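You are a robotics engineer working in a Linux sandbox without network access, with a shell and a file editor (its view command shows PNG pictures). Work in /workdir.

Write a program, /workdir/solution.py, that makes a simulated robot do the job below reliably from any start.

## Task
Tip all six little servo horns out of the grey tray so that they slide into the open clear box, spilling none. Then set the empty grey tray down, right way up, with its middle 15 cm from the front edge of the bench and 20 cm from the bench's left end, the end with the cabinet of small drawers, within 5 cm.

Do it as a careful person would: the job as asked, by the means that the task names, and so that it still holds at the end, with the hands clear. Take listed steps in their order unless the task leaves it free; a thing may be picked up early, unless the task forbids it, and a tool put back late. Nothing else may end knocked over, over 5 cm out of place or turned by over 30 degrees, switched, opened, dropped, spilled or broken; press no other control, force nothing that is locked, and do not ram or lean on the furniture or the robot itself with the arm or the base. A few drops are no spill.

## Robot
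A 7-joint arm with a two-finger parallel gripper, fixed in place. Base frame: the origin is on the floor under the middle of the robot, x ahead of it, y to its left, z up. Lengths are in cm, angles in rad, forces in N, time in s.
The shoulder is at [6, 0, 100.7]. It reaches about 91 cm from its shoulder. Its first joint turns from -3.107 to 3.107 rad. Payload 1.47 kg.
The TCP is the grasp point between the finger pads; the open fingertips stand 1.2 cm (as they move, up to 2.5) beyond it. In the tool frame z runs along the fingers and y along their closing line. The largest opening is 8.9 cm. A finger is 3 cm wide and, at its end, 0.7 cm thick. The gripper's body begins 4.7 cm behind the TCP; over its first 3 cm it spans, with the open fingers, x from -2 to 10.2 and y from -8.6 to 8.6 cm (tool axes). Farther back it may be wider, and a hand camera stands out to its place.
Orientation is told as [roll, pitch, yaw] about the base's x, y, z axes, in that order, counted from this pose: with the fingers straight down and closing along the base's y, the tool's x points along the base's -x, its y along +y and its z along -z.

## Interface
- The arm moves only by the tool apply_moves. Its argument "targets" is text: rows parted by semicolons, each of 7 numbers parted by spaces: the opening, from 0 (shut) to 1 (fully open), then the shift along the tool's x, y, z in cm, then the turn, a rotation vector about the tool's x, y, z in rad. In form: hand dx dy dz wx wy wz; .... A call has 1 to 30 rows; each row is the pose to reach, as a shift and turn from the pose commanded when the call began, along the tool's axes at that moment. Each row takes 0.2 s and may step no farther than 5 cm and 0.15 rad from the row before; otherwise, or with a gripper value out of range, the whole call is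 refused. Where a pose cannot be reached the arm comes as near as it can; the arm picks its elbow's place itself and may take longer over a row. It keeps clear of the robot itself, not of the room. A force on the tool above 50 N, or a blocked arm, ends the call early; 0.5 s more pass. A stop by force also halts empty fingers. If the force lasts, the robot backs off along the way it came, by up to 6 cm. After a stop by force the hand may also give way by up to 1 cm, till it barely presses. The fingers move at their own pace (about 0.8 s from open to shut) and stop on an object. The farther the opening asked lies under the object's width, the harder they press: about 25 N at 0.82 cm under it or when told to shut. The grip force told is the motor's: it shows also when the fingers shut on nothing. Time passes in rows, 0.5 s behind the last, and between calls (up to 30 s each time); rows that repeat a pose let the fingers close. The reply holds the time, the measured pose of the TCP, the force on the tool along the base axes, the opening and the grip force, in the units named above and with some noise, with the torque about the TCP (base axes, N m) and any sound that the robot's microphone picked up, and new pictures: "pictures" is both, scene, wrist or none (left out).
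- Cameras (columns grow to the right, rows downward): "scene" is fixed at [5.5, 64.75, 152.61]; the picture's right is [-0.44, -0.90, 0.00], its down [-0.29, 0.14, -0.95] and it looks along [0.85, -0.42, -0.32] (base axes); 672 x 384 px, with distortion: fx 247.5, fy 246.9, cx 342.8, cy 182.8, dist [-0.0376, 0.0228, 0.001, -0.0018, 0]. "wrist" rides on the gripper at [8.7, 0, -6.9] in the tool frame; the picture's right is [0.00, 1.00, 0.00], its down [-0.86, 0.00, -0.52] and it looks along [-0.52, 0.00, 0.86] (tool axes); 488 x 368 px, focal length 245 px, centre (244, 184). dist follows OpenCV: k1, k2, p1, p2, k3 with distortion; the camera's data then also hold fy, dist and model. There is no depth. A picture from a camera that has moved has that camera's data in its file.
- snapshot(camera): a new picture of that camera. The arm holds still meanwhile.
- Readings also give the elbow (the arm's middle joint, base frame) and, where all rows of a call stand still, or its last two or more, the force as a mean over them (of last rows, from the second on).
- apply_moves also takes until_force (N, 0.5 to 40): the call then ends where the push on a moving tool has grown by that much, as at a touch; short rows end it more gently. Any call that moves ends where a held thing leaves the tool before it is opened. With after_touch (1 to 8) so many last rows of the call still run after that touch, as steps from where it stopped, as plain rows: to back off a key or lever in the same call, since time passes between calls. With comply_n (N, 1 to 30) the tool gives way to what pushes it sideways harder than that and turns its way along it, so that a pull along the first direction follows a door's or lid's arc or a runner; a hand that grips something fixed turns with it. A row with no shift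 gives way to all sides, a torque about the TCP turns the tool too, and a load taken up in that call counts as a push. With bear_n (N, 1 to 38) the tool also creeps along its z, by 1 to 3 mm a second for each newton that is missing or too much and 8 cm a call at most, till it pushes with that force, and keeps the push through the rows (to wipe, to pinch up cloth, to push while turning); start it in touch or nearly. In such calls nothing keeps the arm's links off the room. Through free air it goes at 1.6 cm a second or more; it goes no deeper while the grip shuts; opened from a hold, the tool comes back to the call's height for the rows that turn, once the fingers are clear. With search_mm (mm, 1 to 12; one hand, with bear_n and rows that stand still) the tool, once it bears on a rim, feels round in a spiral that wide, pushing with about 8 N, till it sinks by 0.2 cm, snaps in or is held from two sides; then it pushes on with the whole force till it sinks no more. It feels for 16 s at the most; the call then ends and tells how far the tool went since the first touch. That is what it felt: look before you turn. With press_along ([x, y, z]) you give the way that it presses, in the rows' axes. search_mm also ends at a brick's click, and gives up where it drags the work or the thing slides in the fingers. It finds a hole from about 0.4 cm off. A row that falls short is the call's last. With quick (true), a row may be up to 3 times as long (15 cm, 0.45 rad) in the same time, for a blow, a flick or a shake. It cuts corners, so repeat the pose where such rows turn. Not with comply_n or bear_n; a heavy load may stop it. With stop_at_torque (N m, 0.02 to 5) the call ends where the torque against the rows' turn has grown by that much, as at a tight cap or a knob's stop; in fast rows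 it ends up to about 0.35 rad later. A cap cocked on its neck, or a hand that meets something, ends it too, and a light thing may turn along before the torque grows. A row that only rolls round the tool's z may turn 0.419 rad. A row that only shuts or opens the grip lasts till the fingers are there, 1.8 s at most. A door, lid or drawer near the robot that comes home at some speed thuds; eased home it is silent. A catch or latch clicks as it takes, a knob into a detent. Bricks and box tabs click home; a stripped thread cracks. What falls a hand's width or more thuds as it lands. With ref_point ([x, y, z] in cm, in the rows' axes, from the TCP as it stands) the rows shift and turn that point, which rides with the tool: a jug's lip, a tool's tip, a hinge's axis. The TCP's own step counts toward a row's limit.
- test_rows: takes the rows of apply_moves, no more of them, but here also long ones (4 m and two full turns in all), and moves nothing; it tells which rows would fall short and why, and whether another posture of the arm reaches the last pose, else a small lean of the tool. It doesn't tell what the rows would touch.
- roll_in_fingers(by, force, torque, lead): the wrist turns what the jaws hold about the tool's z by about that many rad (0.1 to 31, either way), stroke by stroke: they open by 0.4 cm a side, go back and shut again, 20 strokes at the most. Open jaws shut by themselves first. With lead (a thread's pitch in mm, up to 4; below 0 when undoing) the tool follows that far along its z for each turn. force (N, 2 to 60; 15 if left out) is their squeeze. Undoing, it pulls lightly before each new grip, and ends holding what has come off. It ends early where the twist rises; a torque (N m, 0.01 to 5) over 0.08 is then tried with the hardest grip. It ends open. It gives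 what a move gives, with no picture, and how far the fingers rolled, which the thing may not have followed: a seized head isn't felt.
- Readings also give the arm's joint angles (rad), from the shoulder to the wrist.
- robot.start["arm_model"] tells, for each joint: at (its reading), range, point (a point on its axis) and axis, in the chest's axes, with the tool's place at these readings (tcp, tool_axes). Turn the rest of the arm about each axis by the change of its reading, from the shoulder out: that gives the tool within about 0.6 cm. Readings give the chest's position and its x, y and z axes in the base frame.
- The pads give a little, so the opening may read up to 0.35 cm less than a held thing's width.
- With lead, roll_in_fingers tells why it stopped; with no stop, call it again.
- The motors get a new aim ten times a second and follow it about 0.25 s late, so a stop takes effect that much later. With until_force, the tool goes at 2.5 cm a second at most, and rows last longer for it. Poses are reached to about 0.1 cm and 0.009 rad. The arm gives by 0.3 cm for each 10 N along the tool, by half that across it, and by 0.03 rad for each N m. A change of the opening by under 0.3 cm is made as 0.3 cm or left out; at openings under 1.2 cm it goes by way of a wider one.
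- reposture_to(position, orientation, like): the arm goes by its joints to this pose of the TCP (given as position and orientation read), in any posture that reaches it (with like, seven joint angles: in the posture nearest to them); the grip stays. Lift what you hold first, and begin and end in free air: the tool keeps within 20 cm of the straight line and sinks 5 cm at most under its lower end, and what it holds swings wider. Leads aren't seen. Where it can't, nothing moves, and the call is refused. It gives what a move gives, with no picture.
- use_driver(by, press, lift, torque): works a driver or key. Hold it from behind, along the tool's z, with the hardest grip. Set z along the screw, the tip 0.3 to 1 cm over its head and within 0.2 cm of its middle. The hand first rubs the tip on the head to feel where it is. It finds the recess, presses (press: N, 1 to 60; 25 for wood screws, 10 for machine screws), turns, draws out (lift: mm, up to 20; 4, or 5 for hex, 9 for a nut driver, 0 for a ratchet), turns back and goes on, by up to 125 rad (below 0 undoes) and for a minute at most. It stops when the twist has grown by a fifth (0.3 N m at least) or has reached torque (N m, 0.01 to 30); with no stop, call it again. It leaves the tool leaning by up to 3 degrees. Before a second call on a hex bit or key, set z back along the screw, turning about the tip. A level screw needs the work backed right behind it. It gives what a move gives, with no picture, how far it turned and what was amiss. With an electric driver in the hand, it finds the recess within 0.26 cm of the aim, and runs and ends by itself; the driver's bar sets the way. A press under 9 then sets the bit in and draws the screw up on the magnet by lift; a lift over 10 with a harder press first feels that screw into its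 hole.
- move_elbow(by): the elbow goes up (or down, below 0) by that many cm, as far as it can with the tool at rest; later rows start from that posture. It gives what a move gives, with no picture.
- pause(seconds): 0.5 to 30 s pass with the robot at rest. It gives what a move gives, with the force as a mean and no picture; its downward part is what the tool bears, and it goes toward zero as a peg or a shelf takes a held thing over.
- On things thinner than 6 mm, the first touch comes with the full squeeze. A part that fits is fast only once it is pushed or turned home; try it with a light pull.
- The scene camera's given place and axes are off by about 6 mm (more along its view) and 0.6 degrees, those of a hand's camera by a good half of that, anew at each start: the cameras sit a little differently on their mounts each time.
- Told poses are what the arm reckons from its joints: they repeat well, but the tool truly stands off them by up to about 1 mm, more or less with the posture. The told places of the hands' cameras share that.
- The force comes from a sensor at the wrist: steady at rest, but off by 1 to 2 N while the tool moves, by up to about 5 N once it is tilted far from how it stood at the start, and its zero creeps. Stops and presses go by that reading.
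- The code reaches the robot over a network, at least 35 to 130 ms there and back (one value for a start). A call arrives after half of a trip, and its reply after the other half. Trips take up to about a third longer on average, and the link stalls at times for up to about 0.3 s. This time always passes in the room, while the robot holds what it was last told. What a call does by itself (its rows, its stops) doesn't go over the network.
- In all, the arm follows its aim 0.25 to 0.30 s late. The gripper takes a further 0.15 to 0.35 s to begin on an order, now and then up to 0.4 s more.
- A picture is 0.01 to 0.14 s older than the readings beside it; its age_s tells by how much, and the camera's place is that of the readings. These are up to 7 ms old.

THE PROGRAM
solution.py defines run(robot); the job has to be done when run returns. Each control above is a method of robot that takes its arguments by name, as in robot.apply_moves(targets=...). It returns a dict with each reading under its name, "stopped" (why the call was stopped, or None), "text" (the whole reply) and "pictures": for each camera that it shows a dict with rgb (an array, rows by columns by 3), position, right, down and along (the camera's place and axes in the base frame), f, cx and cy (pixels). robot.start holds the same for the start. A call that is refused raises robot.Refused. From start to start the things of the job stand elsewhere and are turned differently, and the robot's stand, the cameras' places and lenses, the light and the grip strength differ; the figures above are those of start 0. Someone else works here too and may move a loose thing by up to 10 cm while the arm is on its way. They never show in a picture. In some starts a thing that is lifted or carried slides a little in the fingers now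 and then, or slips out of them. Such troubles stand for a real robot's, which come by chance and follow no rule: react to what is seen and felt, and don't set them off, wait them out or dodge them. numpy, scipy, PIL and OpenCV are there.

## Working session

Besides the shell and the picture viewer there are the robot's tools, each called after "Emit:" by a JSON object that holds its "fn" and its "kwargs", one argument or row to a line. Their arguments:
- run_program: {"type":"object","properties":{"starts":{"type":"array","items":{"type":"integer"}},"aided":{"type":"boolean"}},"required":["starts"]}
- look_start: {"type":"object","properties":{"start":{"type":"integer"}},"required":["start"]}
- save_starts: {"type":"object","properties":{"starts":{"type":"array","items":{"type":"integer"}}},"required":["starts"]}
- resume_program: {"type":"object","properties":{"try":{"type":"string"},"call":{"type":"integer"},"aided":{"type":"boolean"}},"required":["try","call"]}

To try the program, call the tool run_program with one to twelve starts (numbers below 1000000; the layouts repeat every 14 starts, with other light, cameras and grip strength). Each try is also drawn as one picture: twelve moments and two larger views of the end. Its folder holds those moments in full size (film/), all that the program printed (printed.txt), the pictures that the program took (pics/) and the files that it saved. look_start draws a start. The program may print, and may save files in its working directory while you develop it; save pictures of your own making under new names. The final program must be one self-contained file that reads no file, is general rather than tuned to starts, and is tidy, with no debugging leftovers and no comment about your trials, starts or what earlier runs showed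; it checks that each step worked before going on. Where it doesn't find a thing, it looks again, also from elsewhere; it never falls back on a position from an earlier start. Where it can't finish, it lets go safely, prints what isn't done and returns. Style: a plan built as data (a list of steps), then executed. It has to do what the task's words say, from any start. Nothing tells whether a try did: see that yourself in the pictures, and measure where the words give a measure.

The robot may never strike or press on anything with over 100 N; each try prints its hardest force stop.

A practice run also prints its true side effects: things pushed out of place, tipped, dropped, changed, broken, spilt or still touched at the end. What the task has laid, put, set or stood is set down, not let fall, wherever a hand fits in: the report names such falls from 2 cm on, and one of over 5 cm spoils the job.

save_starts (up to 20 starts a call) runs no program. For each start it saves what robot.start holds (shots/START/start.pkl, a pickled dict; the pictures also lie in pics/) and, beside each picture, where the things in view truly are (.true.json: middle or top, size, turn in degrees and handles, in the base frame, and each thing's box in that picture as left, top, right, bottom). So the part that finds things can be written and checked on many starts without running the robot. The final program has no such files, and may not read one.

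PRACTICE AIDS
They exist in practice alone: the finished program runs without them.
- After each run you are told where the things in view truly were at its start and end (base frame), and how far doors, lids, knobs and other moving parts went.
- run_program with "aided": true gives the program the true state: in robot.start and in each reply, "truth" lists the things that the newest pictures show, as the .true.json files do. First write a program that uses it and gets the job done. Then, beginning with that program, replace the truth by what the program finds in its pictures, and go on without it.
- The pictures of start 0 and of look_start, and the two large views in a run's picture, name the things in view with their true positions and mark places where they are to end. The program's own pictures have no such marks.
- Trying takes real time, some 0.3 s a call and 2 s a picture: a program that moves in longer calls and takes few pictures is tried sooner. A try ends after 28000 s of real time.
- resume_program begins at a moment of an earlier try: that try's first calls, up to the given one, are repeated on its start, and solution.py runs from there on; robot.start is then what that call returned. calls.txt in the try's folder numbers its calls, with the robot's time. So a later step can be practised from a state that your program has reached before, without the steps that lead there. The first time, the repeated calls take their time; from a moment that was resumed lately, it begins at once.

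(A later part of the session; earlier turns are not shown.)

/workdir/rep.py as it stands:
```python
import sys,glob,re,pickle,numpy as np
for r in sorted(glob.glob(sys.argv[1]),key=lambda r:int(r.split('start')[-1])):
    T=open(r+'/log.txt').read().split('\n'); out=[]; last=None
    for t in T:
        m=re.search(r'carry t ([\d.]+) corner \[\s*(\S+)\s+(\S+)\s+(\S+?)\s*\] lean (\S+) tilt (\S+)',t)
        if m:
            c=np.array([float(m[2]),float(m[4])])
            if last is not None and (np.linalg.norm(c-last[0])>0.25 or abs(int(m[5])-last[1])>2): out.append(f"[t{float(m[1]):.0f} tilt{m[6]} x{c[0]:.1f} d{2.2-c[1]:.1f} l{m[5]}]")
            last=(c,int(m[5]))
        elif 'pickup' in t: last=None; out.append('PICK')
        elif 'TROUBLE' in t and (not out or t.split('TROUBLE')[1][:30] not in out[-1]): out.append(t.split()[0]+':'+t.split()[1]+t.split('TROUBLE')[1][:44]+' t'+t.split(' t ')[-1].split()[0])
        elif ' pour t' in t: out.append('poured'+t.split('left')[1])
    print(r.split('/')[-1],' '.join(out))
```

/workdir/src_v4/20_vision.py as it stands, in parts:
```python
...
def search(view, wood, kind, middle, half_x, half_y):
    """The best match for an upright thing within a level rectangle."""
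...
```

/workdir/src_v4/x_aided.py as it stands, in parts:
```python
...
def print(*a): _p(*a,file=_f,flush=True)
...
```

Emit:
{"fn": "run_program", "kwargs": {
  "starts": [58,41,68,69,70,71,72,73,74,75,76,77],
  "aided": true
}}

```text
start 58: the program ran to its end; ended at 333 s after 263 calls; force stops 0; side effects: none; picture: runs/017_start58/film.png
truly, at the start (base frame, cm): horn tray middle [67.1, 2.2, 81.1], turned 2.0 degrees; spares box middle [70.6, -15.3, 83.0], turned 119.0 degrees; workbench front strip top [67.5, -55.0, 80.0], turned -90.0 degrees
truly, at the end (base frame, cm): horn tray middle [70.8, 14.6, 81.1], turned -54.0 degrees; spares box middle [70.6, -15.3, 83.0], turned 119.0 degrees; single servo horn middle [66.0, -5.6, 80.2], turned 86.0 degrees; workbench front strip top [67.5, -55.0, 80.0], turned -90.0 degrees; battery pack middle [85.8, 0.8, 80.7], turned -104.0 degrees; battery pack middle [89.4, 9.0, 80.7], turned -81.0 degrees; battery pack middle [88.5, -5.0, 82.9], turned -80.0 degrees; parts scale middle [94.0, 22.5, 80.9], turned -90.0 degrees; battery charger middle [102.0, 1.0, 82.5], turned -90.0 degrees; servo holder middle [88.5, -19.0, 80.8], turned -90.0 degrees
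truly, parts that move: parts scale tare button slides from 0 (shut) to 2 (open) mm: -0 at the start, -0 to -0 on the way, -0 at the end; pulse knob turns from 0 (shut) to 270 (open) degrees: 67.5 at the start, 67.5 to 67.5 on the way, 67.5 at the end; store button slides from 0 (shut) to 2 (open) mm: -0 at the start, -0 to -0 on the way, -0 at the end; charge button slides from 0 (shut) to 2 (open) mm: -0 at the start, -0 to -0 on the way, -0 at the end; tester power switch turns from 0 (shut) to 24 (open) degrees: -0 at the start, -0 to -0 on the way, -0 at the end; centre button slides from 0 (shut) to 2 (open) mm: -0 at the start, -0 to -0 on the way, -0 at the end; sweep button slides from 0 (shut) to 2 (open) mm: -0 at the start, -0 to -0 on the way, -0 at the end
Could not tip the horns into the box: stopped in row 7: the held thing left the tool; the commanded pose is now the measured one.
Could not pick up the tray: no grip on the tray is within reach.
Could not pick up the tray: no grip on the tray is within reach.
Could not pick up the tray: no grip on the tray is within reach.
Could not pick up the tray: no grip on the tray is within reach.
Could not pick up the tray: no grip on the tray is within reach.
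Could not pick up the tray: no grip on the tray is within reach.
Could not pick up the tray: no grip on the tray is within reach.
Could not pick up the tray: no grip on the tray is within reach.
Could not pick up the tray: no grip on the tray is within reach.
Could not pick up the tray: no grip on the tray is within reach.
Could not pick up the tray: no grip on the tray is within reach.
Could not pick up the tray: no grip on the tray is within reach.
Could not pick up the tray: no grip on the tray is within reach.
Could not pick up the tray: no grip on the tray is within reach.
Could not pick up the tray: no grip on the tray is within reach.
Could not pick up the tray: no grip on the tray is within reach.
Could not pick up the tray: no grip on the tray is within reach.
Done: the tray stands empty in its place; horns show in the box and none beside it.

start 41: the program ran to its end; ended at 89 s after 65 calls; force stops 0; side effects: none; picture: runs/017_start41/film.png
truly, at the start (base frame, cm): horn tray middle [66.8, 1.2, 81.1], turned -50.0 degrees; spares box middle [67.3, -23.6, 83.0], turned 14.0 degrees; double servo horn middle [65.1, -0.2, 80.6], turned -5.0 degrees; cross servo horn middle [68.1, -3.7, 80.6], turned 20.0 degrees; cross servo horn middle [71.5, -0.9, 80.6], turned 95.0 degrees; workbench front strip top [62.5, -55.0, 80.0], turned -90.0 degrees
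truly, at the end (base frame, cm): horn tray middle [65.4, 14.8, 81.1], turned -66.0 degrees; spares box middle [67.3, -23.6, 83.0], turned 14.0 degrees; cross servo horn middle [65.6, -24.3, 80.8], turned -80.0 degrees; double servo horn middle [67.6, -23.9, 80.6], turned -142.0 degrees; cross servo horn middle [65.0, -23.2, 80.6], turned -48.0 degrees; parts scale tare button middle [80.4, 17.0, 81.9], slid to -0.0 (shut 0.0, open 0.2); battery pack middle [80.8, 0.8, 80.7], turned -104.0 degrees; battery pack middle [84.4, 9.0, 80.7], turned -81.0 degrees; battery pack middle [83.5, -5.0, 82.9], turned -80.0 degrees; parts scale middle [89.0, 22.5, 80.9], turned -90.0 degrees; charge button middle [93.4, 3.9, 82.8], slid to -0.0 (shut 0.0, open 0.2); store button middle [93.4, 0.7, 82.8], slid to -0.0 (shut 0.0, open 0.2); battery charger middle [97.0, 1.0, 82.5], turned -90.0 degrees
truly, parts that move: parts scale tare button slides from 0 (shut) to 2 (open) mm: -0 at the start, -0 to -0 on the way, -0 at the end; store button slides from 0 (shut) to 2 (open) mm: -0 at the start, -0 to -0 on the way, -0 at the end; charge button slides from 0 (shut) to 2 (open) mm: -0 at the start, -0 to -0 on the way, -0 at the end; centre button slides from 0 (shut) to 2 (open) mm: -0 at the start, -0 to -0 on the way, -0 at the end; tester power switch turns from 0 (shut) to 24 (open) degrees: -0 at the start, -0 to -0 on the way, -0 at the end; sweep button slides from 0 (shut) to 2 (open) mm: -0 at the start, -0 to -0 on the way, -0 at the end
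Done: the tray stands empty in its place; horns show in the box and none beside it.

start 68: the program ran to its end; ended at 175 s after 119 calls; force stops 0; side effects: none; picture: runs/017_start68/film.png
truly, at the start (base frame, cm): horn tray middle [54.5, 16.2, 81.1], turned -99.0 degrees; spares box middle [61.8, -3.5, 83.0], turned 97.0 degrees; double servo horn middle [52.3, 16.5, 80.6], turned -54.0 degrees; cross servo horn middle [51.6, 12.0, 80.6], turned -29.0 degrees; double servo horn middle [56.7, 15.9, 80.6], turned 21.0 degrees; cross servo horn middle [56.0, 11.3, 80.6], turned 46.0 degrees; workbench front strip top [62.5, -50.0, 80.0], turned -90.0 degrees
truly, at the end (base frame, cm): horn tray middle [65.7, 18.9, 81.1], turned -41.0 degrees; spares box middle [61.8, -3.5, 83.0], turned 97.0 degrees; single servo horn middle [63.0, -4.4, 80.6], turned -32.0 degrees; double servo horn middle [60.9, -5.0, 80.6], turned -134.0 degrees; cross servo horn middle [59.4, -4.1, 80.6], turned -59.0 degrees; single servo horn middle [59.2, -6.6, 80.6], turned 100.0 degrees; double servo horn middle [60.4, -2.2, 80.6], turned 49.0 degrees; cross servo horn middle [61.7, -1.9, 80.6], turned 79.0 degrees; workbench front strip top [62.5, -50.0, 80.0], turned -90.0 degrees; battery pack middle [80.8, 5.8, 80.7], turned -104.0 degrees; battery pack middle [84.4, 13.9, 80.7], turned -81.0 degrees; parts scale middle [89.0, 27.5, 80.9], turned -90.0 degrees; battery charger middle [97.0, 6.0, 82.5], turned -90.0 degrees; servo holder middle [83.5, -14.0, 80.8], turned -90.0 degrees
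truly, parts that move: parts scale tare button slides from 0 (shut) to 2 (open) mm: -0 at the start, -0 to -0 on the way, -0 at the end; centre button slides from 0 (shut) to 2 (open) mm: -0 at the start, -0 to -0 on the way, -0 at the end; charge button slides from 0 (shut) to 2 (open) mm: -0 at the start, -0 to -0 on the way, -0 at the end; store button slides from 0 (shut) to 2 (open) mm: -0 at the start, -0 to -0 on the way, -0 at the end
Could not set the tray down in its place: the tray has slid in the fingers.
Could not set the tray down in its place: stopped in row 4: the held thing left the tool; the commanded pose is now the measured one.
Done: the tray stands empty in its place; horns show in the box and none beside it.

start 69: the program ran to its end; ended at 93 s after 65 calls; force stops 0; side effects: none; picture: runs/017_start69/film.png
truly, at the start (base frame, cm): horn tray middle [66.8, 1.2, 81.1], turned -50.0 degrees; spares box middle [67.3, -23.6, 83.0], turned 14.0 degrees
truly, at the end (base frame, cm): horn tray middle [65.0, 14.4, 81.1], turned -66.0 degrees; spares box middle [67.3, -23.6, 83.0], turned 14.0 degrees; cross servo horn middle [67.9, -23.5, 80.9], turned -58.0 degrees; battery pack middle [80.8, 0.8, 80.7], turned -104.0 degrees; battery pack middle [84.4, 8.9, 80.7], turned -81.0 degrees; battery pack middle [83.5, -5.0, 82.9], turned -80.0 degrees; parts scale middle [89.0, 22.5, 80.9], turned -90.0 degrees; battery charger middle [97.0, 1.0, 82.5], turned -90.0 degrees
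truly, parts that move: parts scale tare button slides from 0 (shut) to 2 (open) mm: -0 at the start, -0 to -0 on the way, -0 at the end; pulse knob turns from 0 (shut) to 270 (open) degrees: 67.5 at the start, 67.5 to 67.5 on the way, 67.5 at the end; charge button slides from 0 (shut) to 2 (open) mm: -0 at the start, -0 to -0 on the way, -0 at the end; store button slides from 0 (shut) to 2 (open) mm: -0 at the start, -0 to -0 on the way, -0 at the end; centre button slides from 0 (shut) to 2 (open) mm: -0 at the start, -0 to -0 on the way, -0 at the end; tester power switch turns from 0 (shut) to 24 (open) degrees: -0 at the start, -0 to -0 on the way, -0 at the end; sweep button slides from 0 (shut) to 2 (open) mm: -0 at the start, -0 to -0 on the way, -0 at the end
Done: the tray stands empty in its place; horns show in the box and none beside it.

start 70: the program ran to its end; ended at 137 s after 90 calls; force stops 0; side effects: none; picture: runs/017_start70/film.png
truly, at the start (base frame, cm): horn tray middle [58.9, -7.1, 81.1], turned -93.0 degrees; spares box middle [59.1, -26.9, 83.0], turned -152.0 degrees; double servo horn middle [56.7, -7.0, 80.6], turned -48.0 degrees; cross servo horn middle [56.4, -11.6, 80.6], turned -23.0 degrees; double servo horn middle [61.1, -7.2, 80.6], turned 27.0 degrees; cross servo horn middle [60.8, -11.8, 80.6], turned 52.0 degrees
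truly, at the end (base frame, cm): horn tray middle [60.6, 14.9, 81.1], turned -95.0 degrees; spares box middle [59.1, -26.9, 83.0], turned -152.0 degrees; cross servo horn middle [57.9, -25.4, 80.6], turned 145.0 degrees; cross servo horn middle [60.1, -24.5, 80.6], turned -7.0 degrees; battery pack middle [79.4, 8.9, 80.7], turned -81.0 degrees; battery pack middle [75.8, 0.8, 80.7], turned -104.0 degrees; battery pack middle [78.5, -5.0, 82.9], turned -80.0 degrees; parts scale middle [84.0, 22.5, 80.9], turned -90.0 degrees; battery charger middle [92.0, 1.0, 82.5], turned -90.0 degrees
truly, parts that move: parts scale tare button slides from 0 (shut) to 2 (open) mm: -0 at the start, -0 to -0 on the way, -0 at the end; tester power switch turns from 0 (shut) to 24 (open) degrees: -0 at the start, -0 to -0 on the way, -0 at the end; pulse knob turns from 0 (shut) to 270 (open) degrees: 67.5 at the start, 67.5 to 67.5 on the way, 67.5 at the end
Could not set the tray down in its place: the tray is not seen in the fingers.
Done: the tray stands empty in its place; horns show in the box and none beside it.

start 71: the program ran to its end; ended at 88 s after 65 calls; force stops 0; side effects: none; picture: runs/017_start71/film.png
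truly, at the start (base frame, cm): horn tray middle [65.0, -2.0, 81.1], turned 0.0 degrees; spares box middle [57.3, -14.6, 83.0], turned -173.0 degrees; workbench front strip top [62.5, -60.0, 80.0], turned -90.0 degrees
truly, at the end (base frame, cm): horn tray middle [65.8, 9.8, 81.1], turned -58.0 degrees; spares box middle [57.3, -14.6, 83.0], turned -173.0 degrees; single servo horn middle [52.8, -16.8, 80.5], turned -8.0 degrees; double servo horn middle [57.9, -14.4, 80.7], turned -87.0 degrees; cross servo horn middle [57.0, -14.4, 80.7], turned 114.0 degrees; single servo horn middle [54.2, -17.7, 80.7], turned 40.0 degrees; double servo horn middle [53.4, -13.1, 80.6], turned -122.0 degrees; cross servo horn middle [58.3, -15.1, 80.6], turned -1.0 degrees; workbench front strip top [62.5, -60.0, 80.0], turned -90.0 degrees; battery pack middle [80.8, -4.2, 80.7], turned -104.0 degrees; battery pack middle [84.4, 4.0, 80.7], turned -81.0 degrees; battery pack middle [83.5, -10.0, 82.9], turned -80.0 degrees; parts scale middle [89.0, 17.5, 80.9], turned -90.0 degrees; battery charger middle [97.0, -4.0, 82.5], turned -90.0 degrees
truly, parts that move: parts scale tare button slides from 0 (shut) to 2 (open) mm: -0 at the start, -0 to -0 on the way, -0 at the end; store button slides from 0 (shut) to 2 (open) mm: -0 at the start, -0 to -0 on the way, -0 at the end; charge button slides from 0 (shut) to 2 (open) mm: -0 at the start, -0 to -0 on the way, -0 at the end
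Done: the tray stands empty in its place; horns show in the box and none beside it.

start 72: the program ran to its end; ended at 96 s after 65 calls; force stops 0; side effects: none; picture: runs/017_start72/film.png
truly, at the start (base frame, cm): horn tray middle [67.1, 2.2, 81.1], turned 2.0 degrees; spares box middle [70.6, -15.3, 83.0], turned 119.0 degrees; workbench front strip top [67.5, -55.0, 80.0], turned -90.0 degrees
truly, at the end (base frame, cm): horn tray middle [70.1, 14.9, 81.1], turned -58.0 degrees; spares box middle [70.6, -15.3, 83.0], turned 119.0 degrees; single servo horn middle [68.8, -9.8, 80.5], turned -129.0 degrees; workbench front strip top [67.5, -55.0, 80.0], turned -90.0 degrees; parts scale tare button middle [85.4, 17.0, 81.9], slid to -0.0 (shut 0.0, open 0.2); battery pack middle [85.8, 0.8, 80.7], turned -104.0 degrees; battery pack middle [89.4, 9.0, 80.7], turned -81.0 degrees; battery pack middle [88.5, -5.0, 82.9], turned -80.0 degrees; parts scale middle [94.0, 22.5, 80.9], turned -90.0 degrees; battery charger middle [102.0, 1.0, 82.5], turned -90.0 degrees
truly, parts that move: parts scale tare button slides from 0 (shut) to 2 (open) mm: -0 at the start, -0 to -0 on the way, -0 at the end; tester power switch turns from 0 (shut) to 24 (open) degrees: -0 at the start, -0 to -0 on the way, -0 at the end; store button slides from 0 (shut) to 2 (open) mm: -0 at the start, -0 to -0 on the way, -0 at the end; charge button slides from 0 (shut) to 2 (open) mm: -0 at the start, -0 to -0 on the way, -0 at the end; centre button slides from 0 (shut) to 2 (open) mm: -0 at the start, -0 to -0 on the way, -0 at the end; sweep button slides from 0 (shut) to 2 (open) mm: -0 at the start, -0 to -0 on the way, -0 at the end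; pulse knob turns from 0 (shut) to 270 (open) degrees: 67.5 at the start, 67.5 to 67.5 on the way, 67.5 at the end
Done: the tray stands empty in its place; horns show in the box and none beside it.

start 73: the program ran to its end; ended at 97 s after 65 calls; force stops 0; side effects: none; picture: runs/017_start73/film.png
truly, at the start (base frame, cm): horn tray middle [56.9, -2.0, 81.1], turned -54.0 degrees; spares box middle [62.0, -19.9, 83.0], turned -161.0 degrees; double servo horn middle [55.1, -3.3, 80.6], turned -9.0 degrees; cross servo horn middle [57.8, -7.0, 80.6], turned 16.0 degrees; double servo horn middle [58.7, -0.7, 80.6], turned 66.0 degrees; cross servo horn middle [61.4, -4.4, 80.6], turned 91.0 degrees; workbench front strip top [57.5, -55.0, 80.0], turned -90.0 degrees
truly, at the end (base frame, cm): horn tray middle [59.8, 14.4, 81.1], turned -65.0 degrees; spares box middle [62.0, -19.9, 83.0], turned -161.0 degrees; double servo horn middle [60.9, -21.3, 80.7], turned 137.0 degrees; workbench front strip top [57.5, -55.0, 80.0], turned -90.0 degrees; battery pack middle [75.8, 0.8, 80.7], turned -104.0 degrees; battery pack middle [79.4, 8.9, 80.7], turned -81.0 degrees; battery pack middle [78.5, -5.0, 82.9], turned -80.0 degrees; parts scale middle [84.0, 22.5, 80.9], turned -90.0 degrees; battery charger middle [92.0, 1.0, 82.5], turned -90.0 degrees
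truly, parts that move: parts scale tare button slides from 0 (shut) to 2 (open) mm: -0 at the start, -0 to -0 on the way, -0 at the end; store button slides from 0 (shut) to 2 (open) mm: -0 at the start, -0 to -0 on the way, -0 at the end; charge button slides from 0 (shut) to 2 (open) mm: -0 at the start, -0 to -0 on the way, -0 at the end; pulse knob turns from 0 (shut) to 270 (open) degrees: 67.5 at the start, 67.5 to 67.5 on the way, 67.5 at the end; tester power switch turns from 0 (shut) to 24 (open) degrees: -0 at the start, -0 to -0 on the way, -0 at the end
Done: the tray stands empty in its place; horns show in the box and none beside it.

start 74: the program ran to its end; ended at 165 s after 109 calls; force stops 0; side effects: none; picture: runs/017_start74/film.png
truly, at the start (base frame, cm): horn tray middle [63.4, -9.1, 81.1], turned -68.0 degrees; spares box middle [67.9, -29.1, 83.0], turned 73.0 degrees; workbench front strip top [62.5, -60.0, 80.0], turned -90.0 degrees
truly, at the end (base frame, cm): horn tray middle [65.2, 9.3, 81.1], turned -94.0 degrees; spares box middle [67.9, -29.1, 83.0], turned 73.0 degrees; workbench front strip top [62.5, -60.0, 80.0], turned -90.0 degrees; parts scale tare button middle [80.4, 12.0, 81.9], slid to -0.0 (shut 0.0, open 0.2); battery pack middle [80.8, -4.2, 80.7], turned -104.0 degrees; battery pack middle [84.4, 3.9, 80.7], turned -81.0 degrees; battery pack middle [83.5, -10.0, 82.9], turned -80.0 degrees; parts scale middle [89.0, 17.5, 80.9], turned -90.0 degrees; battery charger middle [97.0, -4.0, 82.5], turned -90.0 degrees
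truly, parts that move: parts scale tare button slides from 0 (shut) to 2 (open) mm: -0 at the start, -0 to -0 on the way, -0 at the end; tester power switch turns from 0 (shut) to 24 (open) degrees: -0 at the start, -0 to -0 on the way, -0 at the end; centre button slides from 0 (shut) to 2 (open) mm: -0 at the start, -0 to -0 on the way, -0 at the end; sweep button slides from 0 (shut) to 2 (open) mm: -0 at the start, -0 to -0 on the way, -0 at the end; pulse knob turns from 0 (shut) to 270 (open) degrees: 67.5 at the start, 67.5 to 67.5 on the way, 67.5 at the end; store button slides from 0 (shut) to 2 (open) mm: -0 at the start, -0 to -0 on the way, -0 at the end; charge button slides from 0 (shut) to 2 (open) mm: -0 at the start, -0 to -0 on the way, -0 at the end
Could not set the tray down in its place: the tray has slid in the fingers.
Could not pick up the tray: the tray is no longer where it was.
Done: the tray stands empty in its place; horns show in the box and none beside it.

start 75: the program ran to its end; ended at 87 s after 65 calls; force stops 0; side effects: none; picture: runs/017_start75/film.png
truly, at the start (base frame, cm): horn tray middle [65.0, -11.7, 81.1], turned 21.0 degrees; spares box middle [65.0, -25.0, 83.0], turned 0.0 degrees; double servo horn middle [65.8, -13.8, 80.6], turned 66.0 degrees; cross servo horn middle [70.1, -12.1, 80.6], turned 91.0 degrees; single servo horn middle [59.6, -10.7, 80.6], turned 116.0 degrees; double servo horn middle [64.2, -9.6, 80.6], turned 141.0 degrees; cross servo horn middle [68.5, -8.0, 80.6], turned 166.0 degrees; workbench front strip top [62.5, -60.0, 80.0], turned -90.0 degrees
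truly, at the end (base frame, cm): horn tray middle [65.2, 9.7, 81.1], turned -30.0 degrees; spares box middle [65.0, -25.0, 83.0], turned 0.0 degrees; workbench front strip top [62.5, -60.0, 80.0], turned -90.0 degrees; battery pack middle [80.8, -4.2, 80.7], turned -104.0 degrees; battery pack middle [84.4, 4.0, 80.7], turned -81.0 degrees; battery pack middle [83.5, -10.0, 82.9], turned -80.0 degrees; parts scale middle [89.0, 17.5, 80.9], turned -90.0 degrees; battery charger middle [97.0, -4.0, 82.5], turned -90.0 degrees
truly, parts that move: parts scale tare button slides from 0 (shut) to 2 (open) mm: -0 at the start, -0 to -0 on the way, -0 at the end; pulse knob turns from 0 (shut) to 270 (open) degrees: 67.5 at the start, 67.5 to 67.5 on the way, 67.5 at the end; store button slides from 0 (shut) to 2 (open) mm: -0 at the start, -0 to -0 on the way, -0 at the end; charge button slides from 0 (shut) to 2 (open) mm: -0 at the start, -0 to -0 on the way, -0 at the end; centre button slides from 0 (shut) to 2 (open) mm: -0 at the start, -0 to -0 on the way, -0 at the end; sweep button slides from 0 (shut) to 2 (open) mm: -0 at the start, -0 to -0 on the way, -0 at the end; tester power switch turns from 0 (shut) to 24 (open) degrees: -0 at the start, -0 to -0 on the way, -0 at the end
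Done: the tray stands empty in its place; horns show in the box and none beside it.

start 76: the program ran to its end; ended at 94 s after 65 calls; force stops 0; side effects: none; picture: runs/017_start76/film.png
truly, at the start (base frame, cm): horn tray middle [56.5, -0.8, 81.1], turned -115.0 degrees; spares box middle [56.2, -22.8, 83.0], turned 120.0 degrees; double servo horn middle [54.5, 0.1, 80.6], turned -70.0 degrees; cross servo horn middle [52.6, -4.0, 80.6], turned -45.0 degrees; double servo horn middle [58.5, -1.7, 80.6], turned 5.0 degrees; cross servo horn middle [56.5, -5.9, 80.6], turned 30.0 degrees
truly, at the end (base frame, cm): horn tray middle [61.1, 13.5, 81.1], turned -115.0 degrees; spares box middle [56.2, -22.8, 83.0], turned 120.0 degrees; cross servo horn middle [55.0, -23.0, 80.7], turned -161.0 degrees; double servo horn middle [55.5, -24.4, 80.8], turned -89.0 degrees; cross servo horn middle [53.1, -21.1, 80.6], turned -90.0 degrees; battery pack middle [75.8, 0.8, 80.7], turned -104.0 degrees; battery pack middle [79.4, 9.0, 80.7], turned -81.0 degrees; battery pack middle [78.5, -5.0, 82.9], turned -80.0 degrees; parts scale middle [84.0, 22.5, 80.9], turned -90.0 degrees; battery charger middle [92.0, 1.0, 82.5], turned -90.0 degrees; servo holder middle [78.5, -19.0, 80.8], turned -90.0 degrees
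truly, parts that move: parts scale tare button slides from 0 (shut) to 2 (open) mm: -0 at the start, -0 to -0 on the way, -0 at the end; centre button slides from 0 (shut) to 2 (open) mm: -0 at the start, -0 to -0 on the way, -0 at the end; tester power switch turns from 0 (shut) to 24 (open) degrees: -0 at the start, -0 to -0 on the way, -0 at the end; sweep button slides from 0 (shut) to 2 (open) mm: -0 at the start, -0 to -0 on the way, -0 at the end
Done: the tray stands empty in its place; horns show in the box and none beside it.

start 77: the program ran to its end; ended at 93 s after 65 calls; force stops 0; side effects: none; picture: runs/017_start77/film.png
truly, at the start (base frame, cm): horn tray middle [62.5, -1.9, 81.1], turned -61.0 degrees; spares box middle [53.9, -22.5, 83.0], turned -124.0 degrees; double servo horn middle [60.6, -3.0, 80.6], turned -16.0 degrees; cross servo horn middle [66.7, -4.8, 80.6], turned 84.0 degrees; workbench front strip top [57.5, -55.0, 80.0], turned -90.0 degrees
truly, at the end (base frame, cm): horn tray middle [60.2, 15.2, 81.1], turned -115.0 degrees; spares box middle [53.9, -22.5, 83.0], turned -124.0 degrees; double servo horn middle [54.6, -23.8, 80.6], turned 33.0 degrees; cross servo horn middle [53.7, -20.4, 80.6], turned 173.0 degrees; double servo horn middle [51.4, -23.4, 80.6], turned 52.0 degrees; cross servo horn middle [54.4, -21.7, 80.6], turned -26.0 degrees; battery pack middle [75.8, 0.8, 80.7], turned -104.0 degrees; battery pack middle [79.4, 8.9, 80.7], turned -81.0 degrees; battery pack middle [78.5, -5.0, 82.9], turned -80.0 degrees; parts scale middle [84.0, 22.5, 80.9], turned -90.0 degrees; battery charger middle [92.0, 1.0, 82.5], turned -90.0 degrees
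truly, parts that move: parts scale tare button slides from 0 (shut) to 2 (open) mm: -0 at the start, -0 to -0 on the way, -0 at the end; centre button slides from 0 (shut) to 2 (open) mm: -0 at the start, -0 to -0 on the way, -0 at the end; tester power switch turns from 0 (shut) to 24 (open) degrees: -0 at the start, -0 to -0 on the way, -0 at the end; sweep button slides from 0 (shut) to 2 (open) mm: -0 at the start, -0 to -0 on the way, -0 at the end; pulse knob turns from 0 (shut) to 270 (open) degrees: 67.5 at the start, 67.5 to 67.5 on the way, 67.5 at the end
Done: the tray stands empty in its place; horns show in the box and none beside it.
```

```bash
cd /workdir && python3 rep.py 'runs/017_*' | cut -c1-400; head -40 runs/017_start58/log.txt; grep -n find_things runs/017_start58/log.txt | cut -c1-100; tail -32 runs/017_start58/log.txt; cat sheet.py
```

```text
017_start41 PICK [t50 tilt29 x0.3 d1.4 l54] poured 0
017_start58 PICK [t50 tilt8 x0.3 d1.2 l42] 15:carry stopped in row 7: the held thing left the t t52.5 PICK 19:pick_up no grip on the tray is within reach t 65.4  t65.4 PICK 23:pick_up no grip on the tray is within reach t 76.9  t76.9 PICK 27:pick_up no grip on the tray is within reach t 89.1  t89.1 PICK 31:pick_up no grip on the tray is within reach t 102.1 t102.1 PICK 35:pick_up no grip on the tr
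017_start68 PICK [t58 tilt63 x0.1 d1.3 l31] poured 0 [t74 tilt19 x-0.1 d1.0 l29] 22:carry the tray has slid in the fingers t 74.5 tcp t74.5 PICK 33:carry stopped in row 4: the held thing left the t t121.7 PICK [t155 tilt0 x-0.1 d1.3 l45]
017_start69 PICK [t63 tilt121 x0.5 d1.6 l55] poured 0
017_start70 PICK [t61 tilt49 x-0.9 d1.4 l34] poured 0 23:carry the tray is not seen in the fingers t 80.8  t80.8 PICK
017_start71 PICK poured 0
017_start72 PICK poured 0
017_start73 PICK [t66 tilt120 x-0.6 d1.8 l43] poured 0
017_start74 PICK [t52 tilt8 x0.3 d1.4 l43] [t62 tilt83 x0.1 d1.3 l41] [t72 tilt46 x-0.9 d1.2 l35] poured 0 22:carry the tray has slid in the fingers t 76.2 tcp t76.2 PICK 31:pick_up the tray is no longer where it was t 108.9  t108.9 PICK
017_start75 PICK [t50 tilt49 x0.2 d1.4 l54] [t58 tilt121 x-0.3 d1.7 l52] [t63 tilt47 x-1.4 d1.5 l49] poured 0
017_start76 PICK poured 0
017_start77 PICK [t50 tilt8 x0.4 d1.6 l43] [t54 tilt49 x0.1 d1.4 l42] [t63 tilt119 x-0.2 d1.4 l39] poured 0
snapshot keys ['stopped', 'text', 'taken', 'truth', 'pictures']
2 find_bench t 7.8 bench [56.12 34.74 80.17] -0.011
3 find_near t 11.0 [67.51  2.25 80.17] 1.6
7 calibrate_camera t 21.9 z 79.82 mount [-0.43  0.18  0.29]
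8 find_near t 24.4 [ 70.66 -15.44  79.82] 118.7
9 find_near t 27.0 [67.21  2.08 79.82] 1.5
9 find_things t 27.0 horns 727 box False spilt False
   pickup (9.85, 2, array([0.5, 4.8, 0.5]), 45)
12 carry t 42.9 corner [0.48 4.8  0.57] lean 44 tilt 0 z 81.4 w 0.29 err [-0.01 -0.06 -0.11]
12 pick_up t 42.9 ok
13 carry t 46.1 corner [0.48 4.83 0.56] lean 45 tilt 0 z 82.8 w 0.29 err [-0.04 -0.   -0.07]
14 carry t 47.4 corner [0.49 4.82 0.58] lean 45 tilt 0 z 88.4 w 0.29 err [-0.03 -0.07 -0.12]
15 carry t 50.0 corner [0.32 4.83 0.97] lean 42 tilt 8 z 89.6 w 0.29 err [ 0.11 -0.04 -0.06]
15 check_box t 50.0 ok
15 carry TROUBLE stopped in row 7: the held thing left the tool; the commanded pose is now the measured one t 52.5 tcp [77.69 -6.49 97.21] q [ 0.43  0.78 -0.77  1.21  0.43  0.99  1.02]
15 pour TROUBLE stopped in row 7: the held thing left the tool; the commanded pose is now the measured one t 52.5 tcp [77.69 -6.49 97.21] q [ 0.43  0.78 -0.77  1.21  0.43  0.99  1.02]
15 make_safe t 55.7 ok
18 find_near t 63.5 [ 70.65 -15.46  79.82] 118.5
19 find_near t 65.4 [76.84 -2.98 79.82] 119.5
19 find_things t 65.4 horns 380 box False spilt False
   pickup None
19 pick_up TROUBLE no grip on the tray is within reach t 65.4 tcp [70.7  -3.   98.95] q [-0.08  0.39  0.04  1.56 -0.    0.92 -0.04]
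19 make_safe t 68.6 ok
22 find_near t 75.2 [ 70.64 -15.46  79.82] 118.6
23 find_near t 76.9 [76.83 -2.93 79.82] 119.4
23 find_things t 76.9 horns 358 box False spilt False
   pickup None
23 pick_up TROUBLE no grip on the tray is within reach t 76.9 tcp [70.6  -3.11 98.99] q [-0.06  0.38  0.01  1.56  0.01  0.91 -0.05]
23 make_safe t 80.1 ok
26 find_near t 86.6 [ 70.65 -15.49  79.82] 118.6
27 find_near t 89.1 [76.81 -2.98 79.82] 119.4
27 find_things t 89.1 horns 415 box False spilt False
   pickup None
27 pick_up TROUBLE no grip on the tray is within reach t 89.1 tcp [70.55 -3.18 98.99] q [-0.06  0.38  0.01  1.57  0.02  0.91 -0.06]
27 make_safe t 93.1 ok
30 find_near t 100.4 [ 70.63 -15.46  79.82] 118.6
31 find_near t 102.1 [76.83 -2.96 79.82] 119.6
31 find_things t 102.1 horns 369 box False spilt False
   pickup None
31 pick_up TROUBLE no grip on the tray is within reach t 102.1 tcp [70.68 -3.04 99.07] q [-0.09  0.38  0.04  1.56 -0.    0.92 -0.05]
7:9 find_things t 27.0 horns 727 box False spilt False
20:19 find_things t 65.4 horns 380 box False spilt False
26:23 find_things t 76.9 horns 358 box False spilt False
32:27 find_things t 89.1 horns 415 box False spilt False
38:31 find_things t 102.1 horns 369 box False spilt False
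44:35 find_things t 112.1 horns 436 box False spilt False
50:39 find_things t 123.4 horns 377 box False spilt False
56:43 find_things t 135.4 horns 387 box False spilt False
62:47 find_things t 147.7 horns 369 box False spilt False
68:51 find_things t 157.5 horns 369 box False spilt False
74:55 find_things t 169.6 horns 422 box False spilt False
80:59 find_things t 181.8 horns 434 box False spilt False
86:63 find_things t 193.1 horns 371 box False spilt False
92:67 find_things t 204.5 horns 359 box False spilt False
98:71 find_things t 216.7 horns 408 box False spilt False
104:75 find_things t 228.2 horns 389 box False spilt False
110:79 find_things t 241.3 horns 394 box False spilt False
116:83 find_things t 253.5 horns 394 box False spilt False
122:87 find_things t 264.1 horns 403 box False spilt False
144:106 find_things t 332.6 horns 0 box True spilt False
82 find_near t 251.8 [ 70.65 -15.45  79.82] 118.6
83 find_near t 253.5 [76.81 -2.95 79.82] 119.4
83 find_things t 253.5 horns 394 box False spilt False
   pickup None
83 pick_up TROUBLE no grip on the tray is within reach t 253.5 tcp [70.73 -3.04 99.04] q [-0.09  0.38  0.05  1.56 -0.01  0.91 -0.05]
83 make_safe t 256.7 ok
86 find_near t 262.4 [ 70.64 -15.5   79.82] 118.6
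87 find_near t 264.1 [76.85 -2.94 79.82] 119.4
87 find_things t 264.1 horns 403 box False spilt False
   pickup (10.25, -61, array([0. , 4.8, 0.5]), 45)
90 carry t 281.5 corner [0.05 4.73 0.58] lean 45 tilt 0 z 81.3 w 0.29 err [ 0.12 -0.04 -0.06]
90 pick_up t 281.5 ok
91 carry t 284.8 corner [0.08 4.74 0.59] lean 45 tilt 0 z 82.9 w 0.29 err [ 0.11 -0.03 -0.09]
92 carry t 286.4 corner [0.08 4.77 0.59] lean 45 tilt 0 z 88.4 w 0.29 err [ 0.05 -0.02 -0.07]
93 carry t 288.4 corner [0.08 4.74 0.59] lean 45 tilt 10 z 89.9 w 0.29 err [ 0.07 -0.03 -0.11]
93 check_box t 288.4 ok
94 carry t 290.7 corner [0.05 4.77 0.56] lean 45 tilt 30 z 92.5 w 0.29 err [ 0.13  0.02 -0.12]
95 carry t 293.0 corner [0.05 4.74 0.5 ] lean 45 tilt 50 z 94.7 w 0.29 err [ 0.13 -0.08 -0.04]
96 carry t 295.0 corner [0.06 4.73 0.52] lean 45 tilt 68 z 95.4 w 0.29 err [ 0.06 -0.1  -0.02]
97 carry t 297.1 corner [0.12 4.77 0.56] lean 45 tilt 85 z 95.6 w 0.29 err [ 0.02 -0.04  0.  ]
98 carry t 301.6 corner [0.09 4.8  0.59] lean 44 tilt 121 z 95.2 w 0.29 err [ 0.03 -0.06  0.03]
99 carry t 306.5 corner [0.06 4.76 0.58] lean 45 tilt 51 z 94.5 w 0.29 err [ 0.05 -0.05 -0.09]
99 pour t 306.5 left 0
100 carry t 310.8 corner [0.09 4.74 0.57] lean 45 tilt 20 z 91.5 w 0.29 err [ 0.13  0.03 -0.07]
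101 carry t 313.5 corner [0.07 4.77 0.56] lean 45 tilt 0 z 82.9 w 0.29 err [ 0.14 -0.02 -0.11]
102 carry t 314.6 corner [0.05 4.77 0.66] lean 45 tilt 0 z 81.1 w 0.29 err [ 0.07 -0.03 -0.1 ]
102 set_down t 322.3 ok
102 put_in_place t 322.3 ok
105 find_near t 329.8 [ 70.66 -15.47  79.82] 118.7
106 find_near t 332.6 [70.85 14.47 79.82] 125.6
106 find_things t 332.6 horns 0 box True spilt False
106 check_result t 332.6 ok
import pickle,sys,cv2,numpy as np
def sheet(ims,cols=4,out='a.png',scale=1):
    ims=[cv2.resize(i,(int(488*scale),int(368*scale)),interpolation=cv2.INTER_AREA) for i in ims]
    while len(ims)%cols: ims.append(ims[0]*0)
    cv2.imwrite(out,np.vstack([np.hstack(ims[i:i+cols]) for i in range(0,len(ims),cols)])[...,::-1])
if __name__=='__main__':
    L=pickle.load(open(sys.argv[1]+'/out.pkl','rb'))
    ims=[]
    for i,l in enumerate(L):
        if len(sys.argv)>2 and i not in eval(sys.argv[2]): continue
        im=l['pic']['rgb'].copy(); cv2.putText(im,f"{i} {l['tag']}",(5,20),0,0.7,(255,255,0),2); ims.append(im)
    sheet(ims,5 if len(ims)>12 else 4 if len(ims)>6 else 3,scale=0.75 if len(ims)>12 else 1)
```

View /workdir/runs/017_start58/film.png

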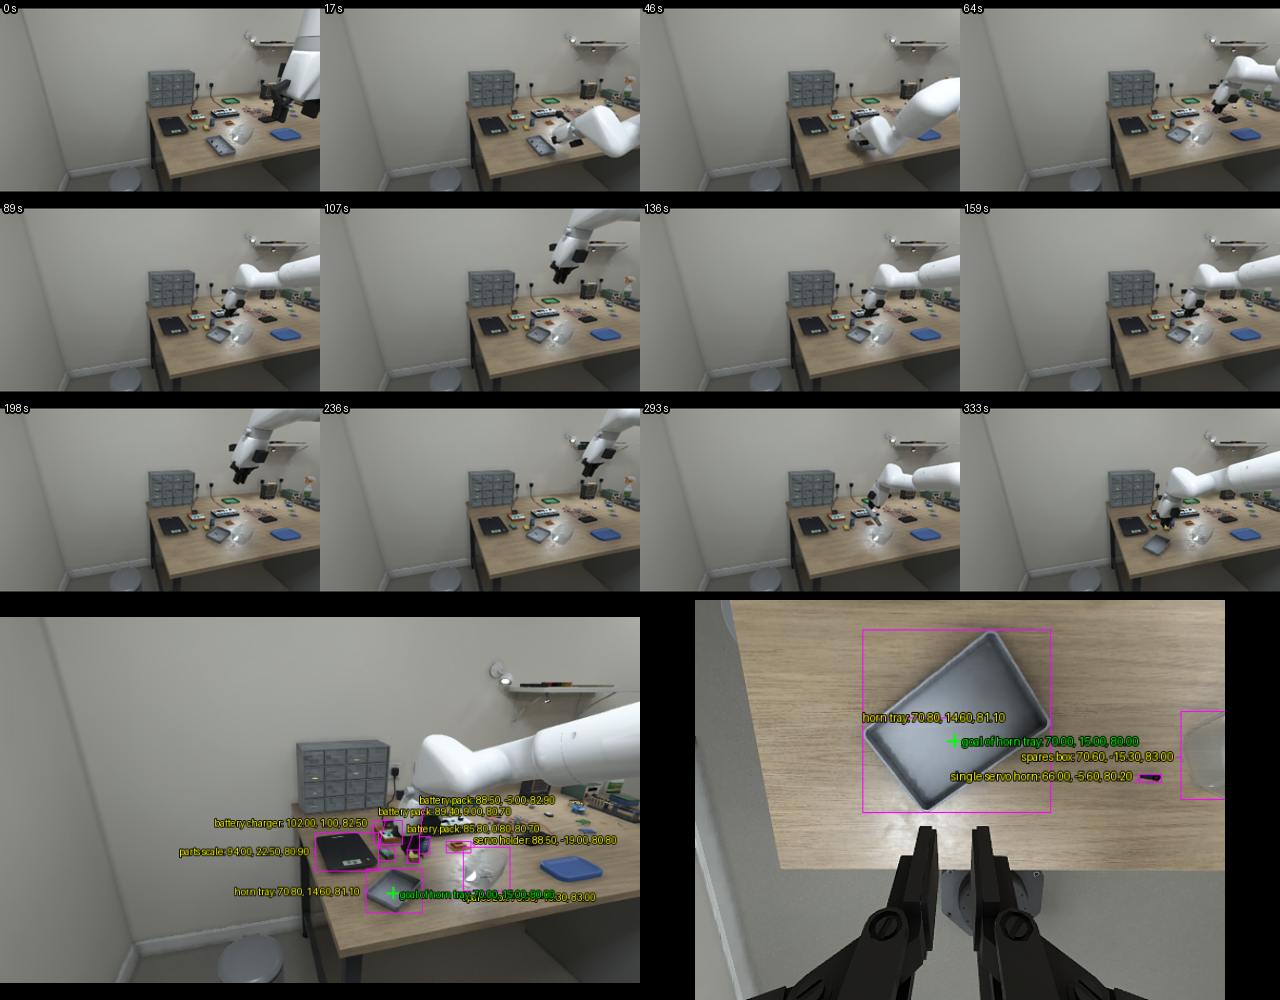

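```bash
cd /workdir && cat > t_falls.py <<'P'
import glob,re,numpy as np
rows=[]
for r in sorted(glob.glob('/workdir/runs/00[6-9]_*')+glob.glob('/workdir/runs/01[0-9]_*')):
    try: T=open(r+'/log.txt').read().split('\n')
    except Exception: continue
    last=None; seq=[]; t0=None; full=True
    def flush():
        if len(seq)>0 and any('!' in s or '*' in s for s in seq): print(r.split('/')[-1],'F' if wasfull else 'E',' '.join(seq))
    wasfull=True
    for t in T:
        m=re.search(r'carry t ([\d.]+) corner \[\s*(\S+)\s+(\S+)\s+(\S+?)\s*\] lean (\S+) tilt (\S+) z (\S+)',t)
        if 'pickup' in t: flush(); seq=[]; last=None; t0=None; wasfull=full
        elif m:
            c=np.array([float(m[2]),float(m[4])]); tt=float(m[1]); d=2.2-c[1]
            if t0 is None: t0=tt-3.5
            if last is None:
                if d<1.4: seq.append(f"*{tt-t0:.0f}s/{m[6]}°/d{d:.1f}")
            elif np.linalg.norm(c-last[0])>0.22: seq.append(f"*{tt-t0:.0f}s/{m[6]}°/d{2.2-last[0][1]:.1f}>{d:.1f},dx{c[0]-last[0][0]:.1f}")
            last=(c,int(m[6]),float(m[7]))
        elif 'carry TROUBLE' in t and ('left the' in t or 'not seen' in t) and not any('!' in s for s in seq):
            tt=float(re.search(r' t ([\d.]+) tcp',t)[1])
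            seq.append(f"!{'left' if 'left the' in t else 'unseen'} {tt-(t0 or tt):.0f}s from "+(f"d{2.2-last[0][1]:.1f} {last[1]}° z{last[2]}" if last else 'lift'))
        elif ' pour t' in t: full=False
    flush()
P
python3 t_falls.py
```

```text
009_start11 F *10s/11°/d1.7>1.2,dx-0.0 !left 35s from d1.2 20° z91.4
009_start11 E *10s/1°/d1.7>1.3,dx0.0
009_start14 F *11s/30°/d1.9>1.6,dx-0.2 *28s/50°/d1.5>1.4,dx-0.2 *32s/19°/d1.4>1.0,dx-0.4
009_start14 E *11s/0°/d2.0>1.3,dx-0.0
009_start18 F *4s/0°/d0.4
009_start18 F *22s/120°/d1.9>1.9,dx-0.8 *27s/49°/d1.9>1.8,dx-0.4
009_start22 F *6s/1°/d1.6>1.2,dx0.0 *15s/2°/d1.3>0.7,dx-0.1
009_start22 F *21s/121°/d1.7>1.7,dx-0.4 *26s/48°/d1.7>1.6,dx-0.8 !left 33s from d1.5 19° z91.3
009_start25 F *33s/21°/d1.9>1.4,dx-0.2 *36s/2°/d1.4>1.0,dx0.0
009_start28 F *8s/10°/d1.9>1.3,dx-0.1 *31s/20°/d1.3>0.9,dx-0.2
009_start4 F *22s/119°/d2.1>2.1,dx-0.9 !left 32s from d2.2 19° z91.9
010_start30 F *4s/1°/d0.4
010_start30 F *28s/48°/d1.6>1.5,dx-0.3 *32s/19°/d1.5>1.2,dx-0.2 *34s/3°/d1.2>-0.2,dx-0.4
010_start33 F *36s/18°/d1.5>1.3,dx-0.2
010_start35 F *6s/0°/d1.9>-0.4,dx-0.4 *10s/1°/d-0.4>1.5,dx0.4
011_start36 F *8s/7°/d1.7>1.2,dx-0.2 *21s/118°/d1.1>1.1,dx-0.5
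012_start39 F *26s/51°/d1.7>1.5,dx-0.1
013_start40 F *4s/1°/d0.4 !left 6s from d0.4 1° z80.2
013_start40 F *11s/28°/d1.7>1.4,dx-0.1 *14s/46°/d1.4>0.9,dx-0.3 *28s/48°/d0.9>1.0,dx-0.4 *39s/2°/d1.0>0.2,dx-0.0
013_start41 F *6s/0°/d1.6>-0.0,dx-0.2 *10s/3°/d-0.0>0.7,dx0.2
013_start41 F !left 10s from d1.6 0° z88.4
013_start43 F *22s/122°/d1.6>1.5,dx-0.2
013_start47 F *4s/3°/d1.0
013_start47 F *23s/119°/d1.3>1.5,dx-0.6 !left 33s from d1.6 19° z91.5
013_start50 F *25s/120°/d1.7>1.8,dx-0.9 *30s/49°/d1.8>1.6,dx-0.2
016_start40 F *26s/120°/d1.7>1.9,dx-0.4 *31s/49°/d1.9>1.8,dx-0.3 *38s/0°/d1.8>1.1,dx-0.2
016_start41 F *4s/1°/d0.3
016_start41 F *4s/2°/d0.4
016_start41 F *4s/2°/d0.4
016_start41 F *27s/49°/d1.6>1.4,dx-0.2 !left 33s from d1.6 19° z91.6
016_start41 E *4s/1°/d0.3 !unseen 5s from d0.3 1° z80.1
016_start58 F *8s/2°/d1.7>1.2,dx-0.1 !unseen 9s from d1.2 2° z82.3
016_start58 F *4s/0°/d0.2
016_start58 F *8s/0°/d1.6>1.3,dx0.0 *29s/48°/d1.2>1.7,dx-0.7 *33s/18°/d1.7>1.2,dx-0.4
016_start60 F *17s/65°/d1.9>1.5,dx-0.3 !left 35s from d1.5 19° z91.8
016_start60 E *11s/1°/d1.9>0.7,dx-0.0
016_start61 F *29s/51°/d1.5>1.7,dx-0.0
016_start64 F *4s/1°/d0.3
016_start64 F !left 31s from d1.3 50° z94.8
016_start67 F *28s/50°/d1.4>1.4,dx0.3
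017_start41 F *13s/29°/d1.7>1.4,dx-0.0
017_start58 F *11s/8°/d1.6>1.2,dx-0.2 !left 13s from d1.2 8° z89.6
017_start68 F *18s/63°/d1.9>1.3,dx-0.4 *34s/19°/d1.4>1.0,dx-0.1
017_start68 E !left 9s from d1.9 0° z83.0
017_start68 E *8s/0°/d1.9>1.3,dx-0.0
017_start69 F *23s/121°/d1.8>1.6,dx0.2
017_start70 F *18s/49°/d1.8>1.4,dx-0.5 !unseen 38s from d1.4 20° z91.8
017_start73 F *24s/120°/d1.8>1.8,dx-1.1
017_start74 F *12s/8°/d2.1>1.4,dx-0.2 *22s/83°/d1.5>1.3,dx-0.3 *32s/46°/d1.3>1.2,dx-1.1
017_start75 F *14s/49°/d1.6>1.4,dx-0.2 *22s/121°/d1.5>1.7,dx-0.5 *27s/47°/d1.7>1.5,dx-1.2
017_start77 F *11s/8°/d2.0>1.6,dx-0.0 *16s/49°/d1.5>1.4,dx-0.3 *24s/119°/d1.3>1.4,dx-0.3
```

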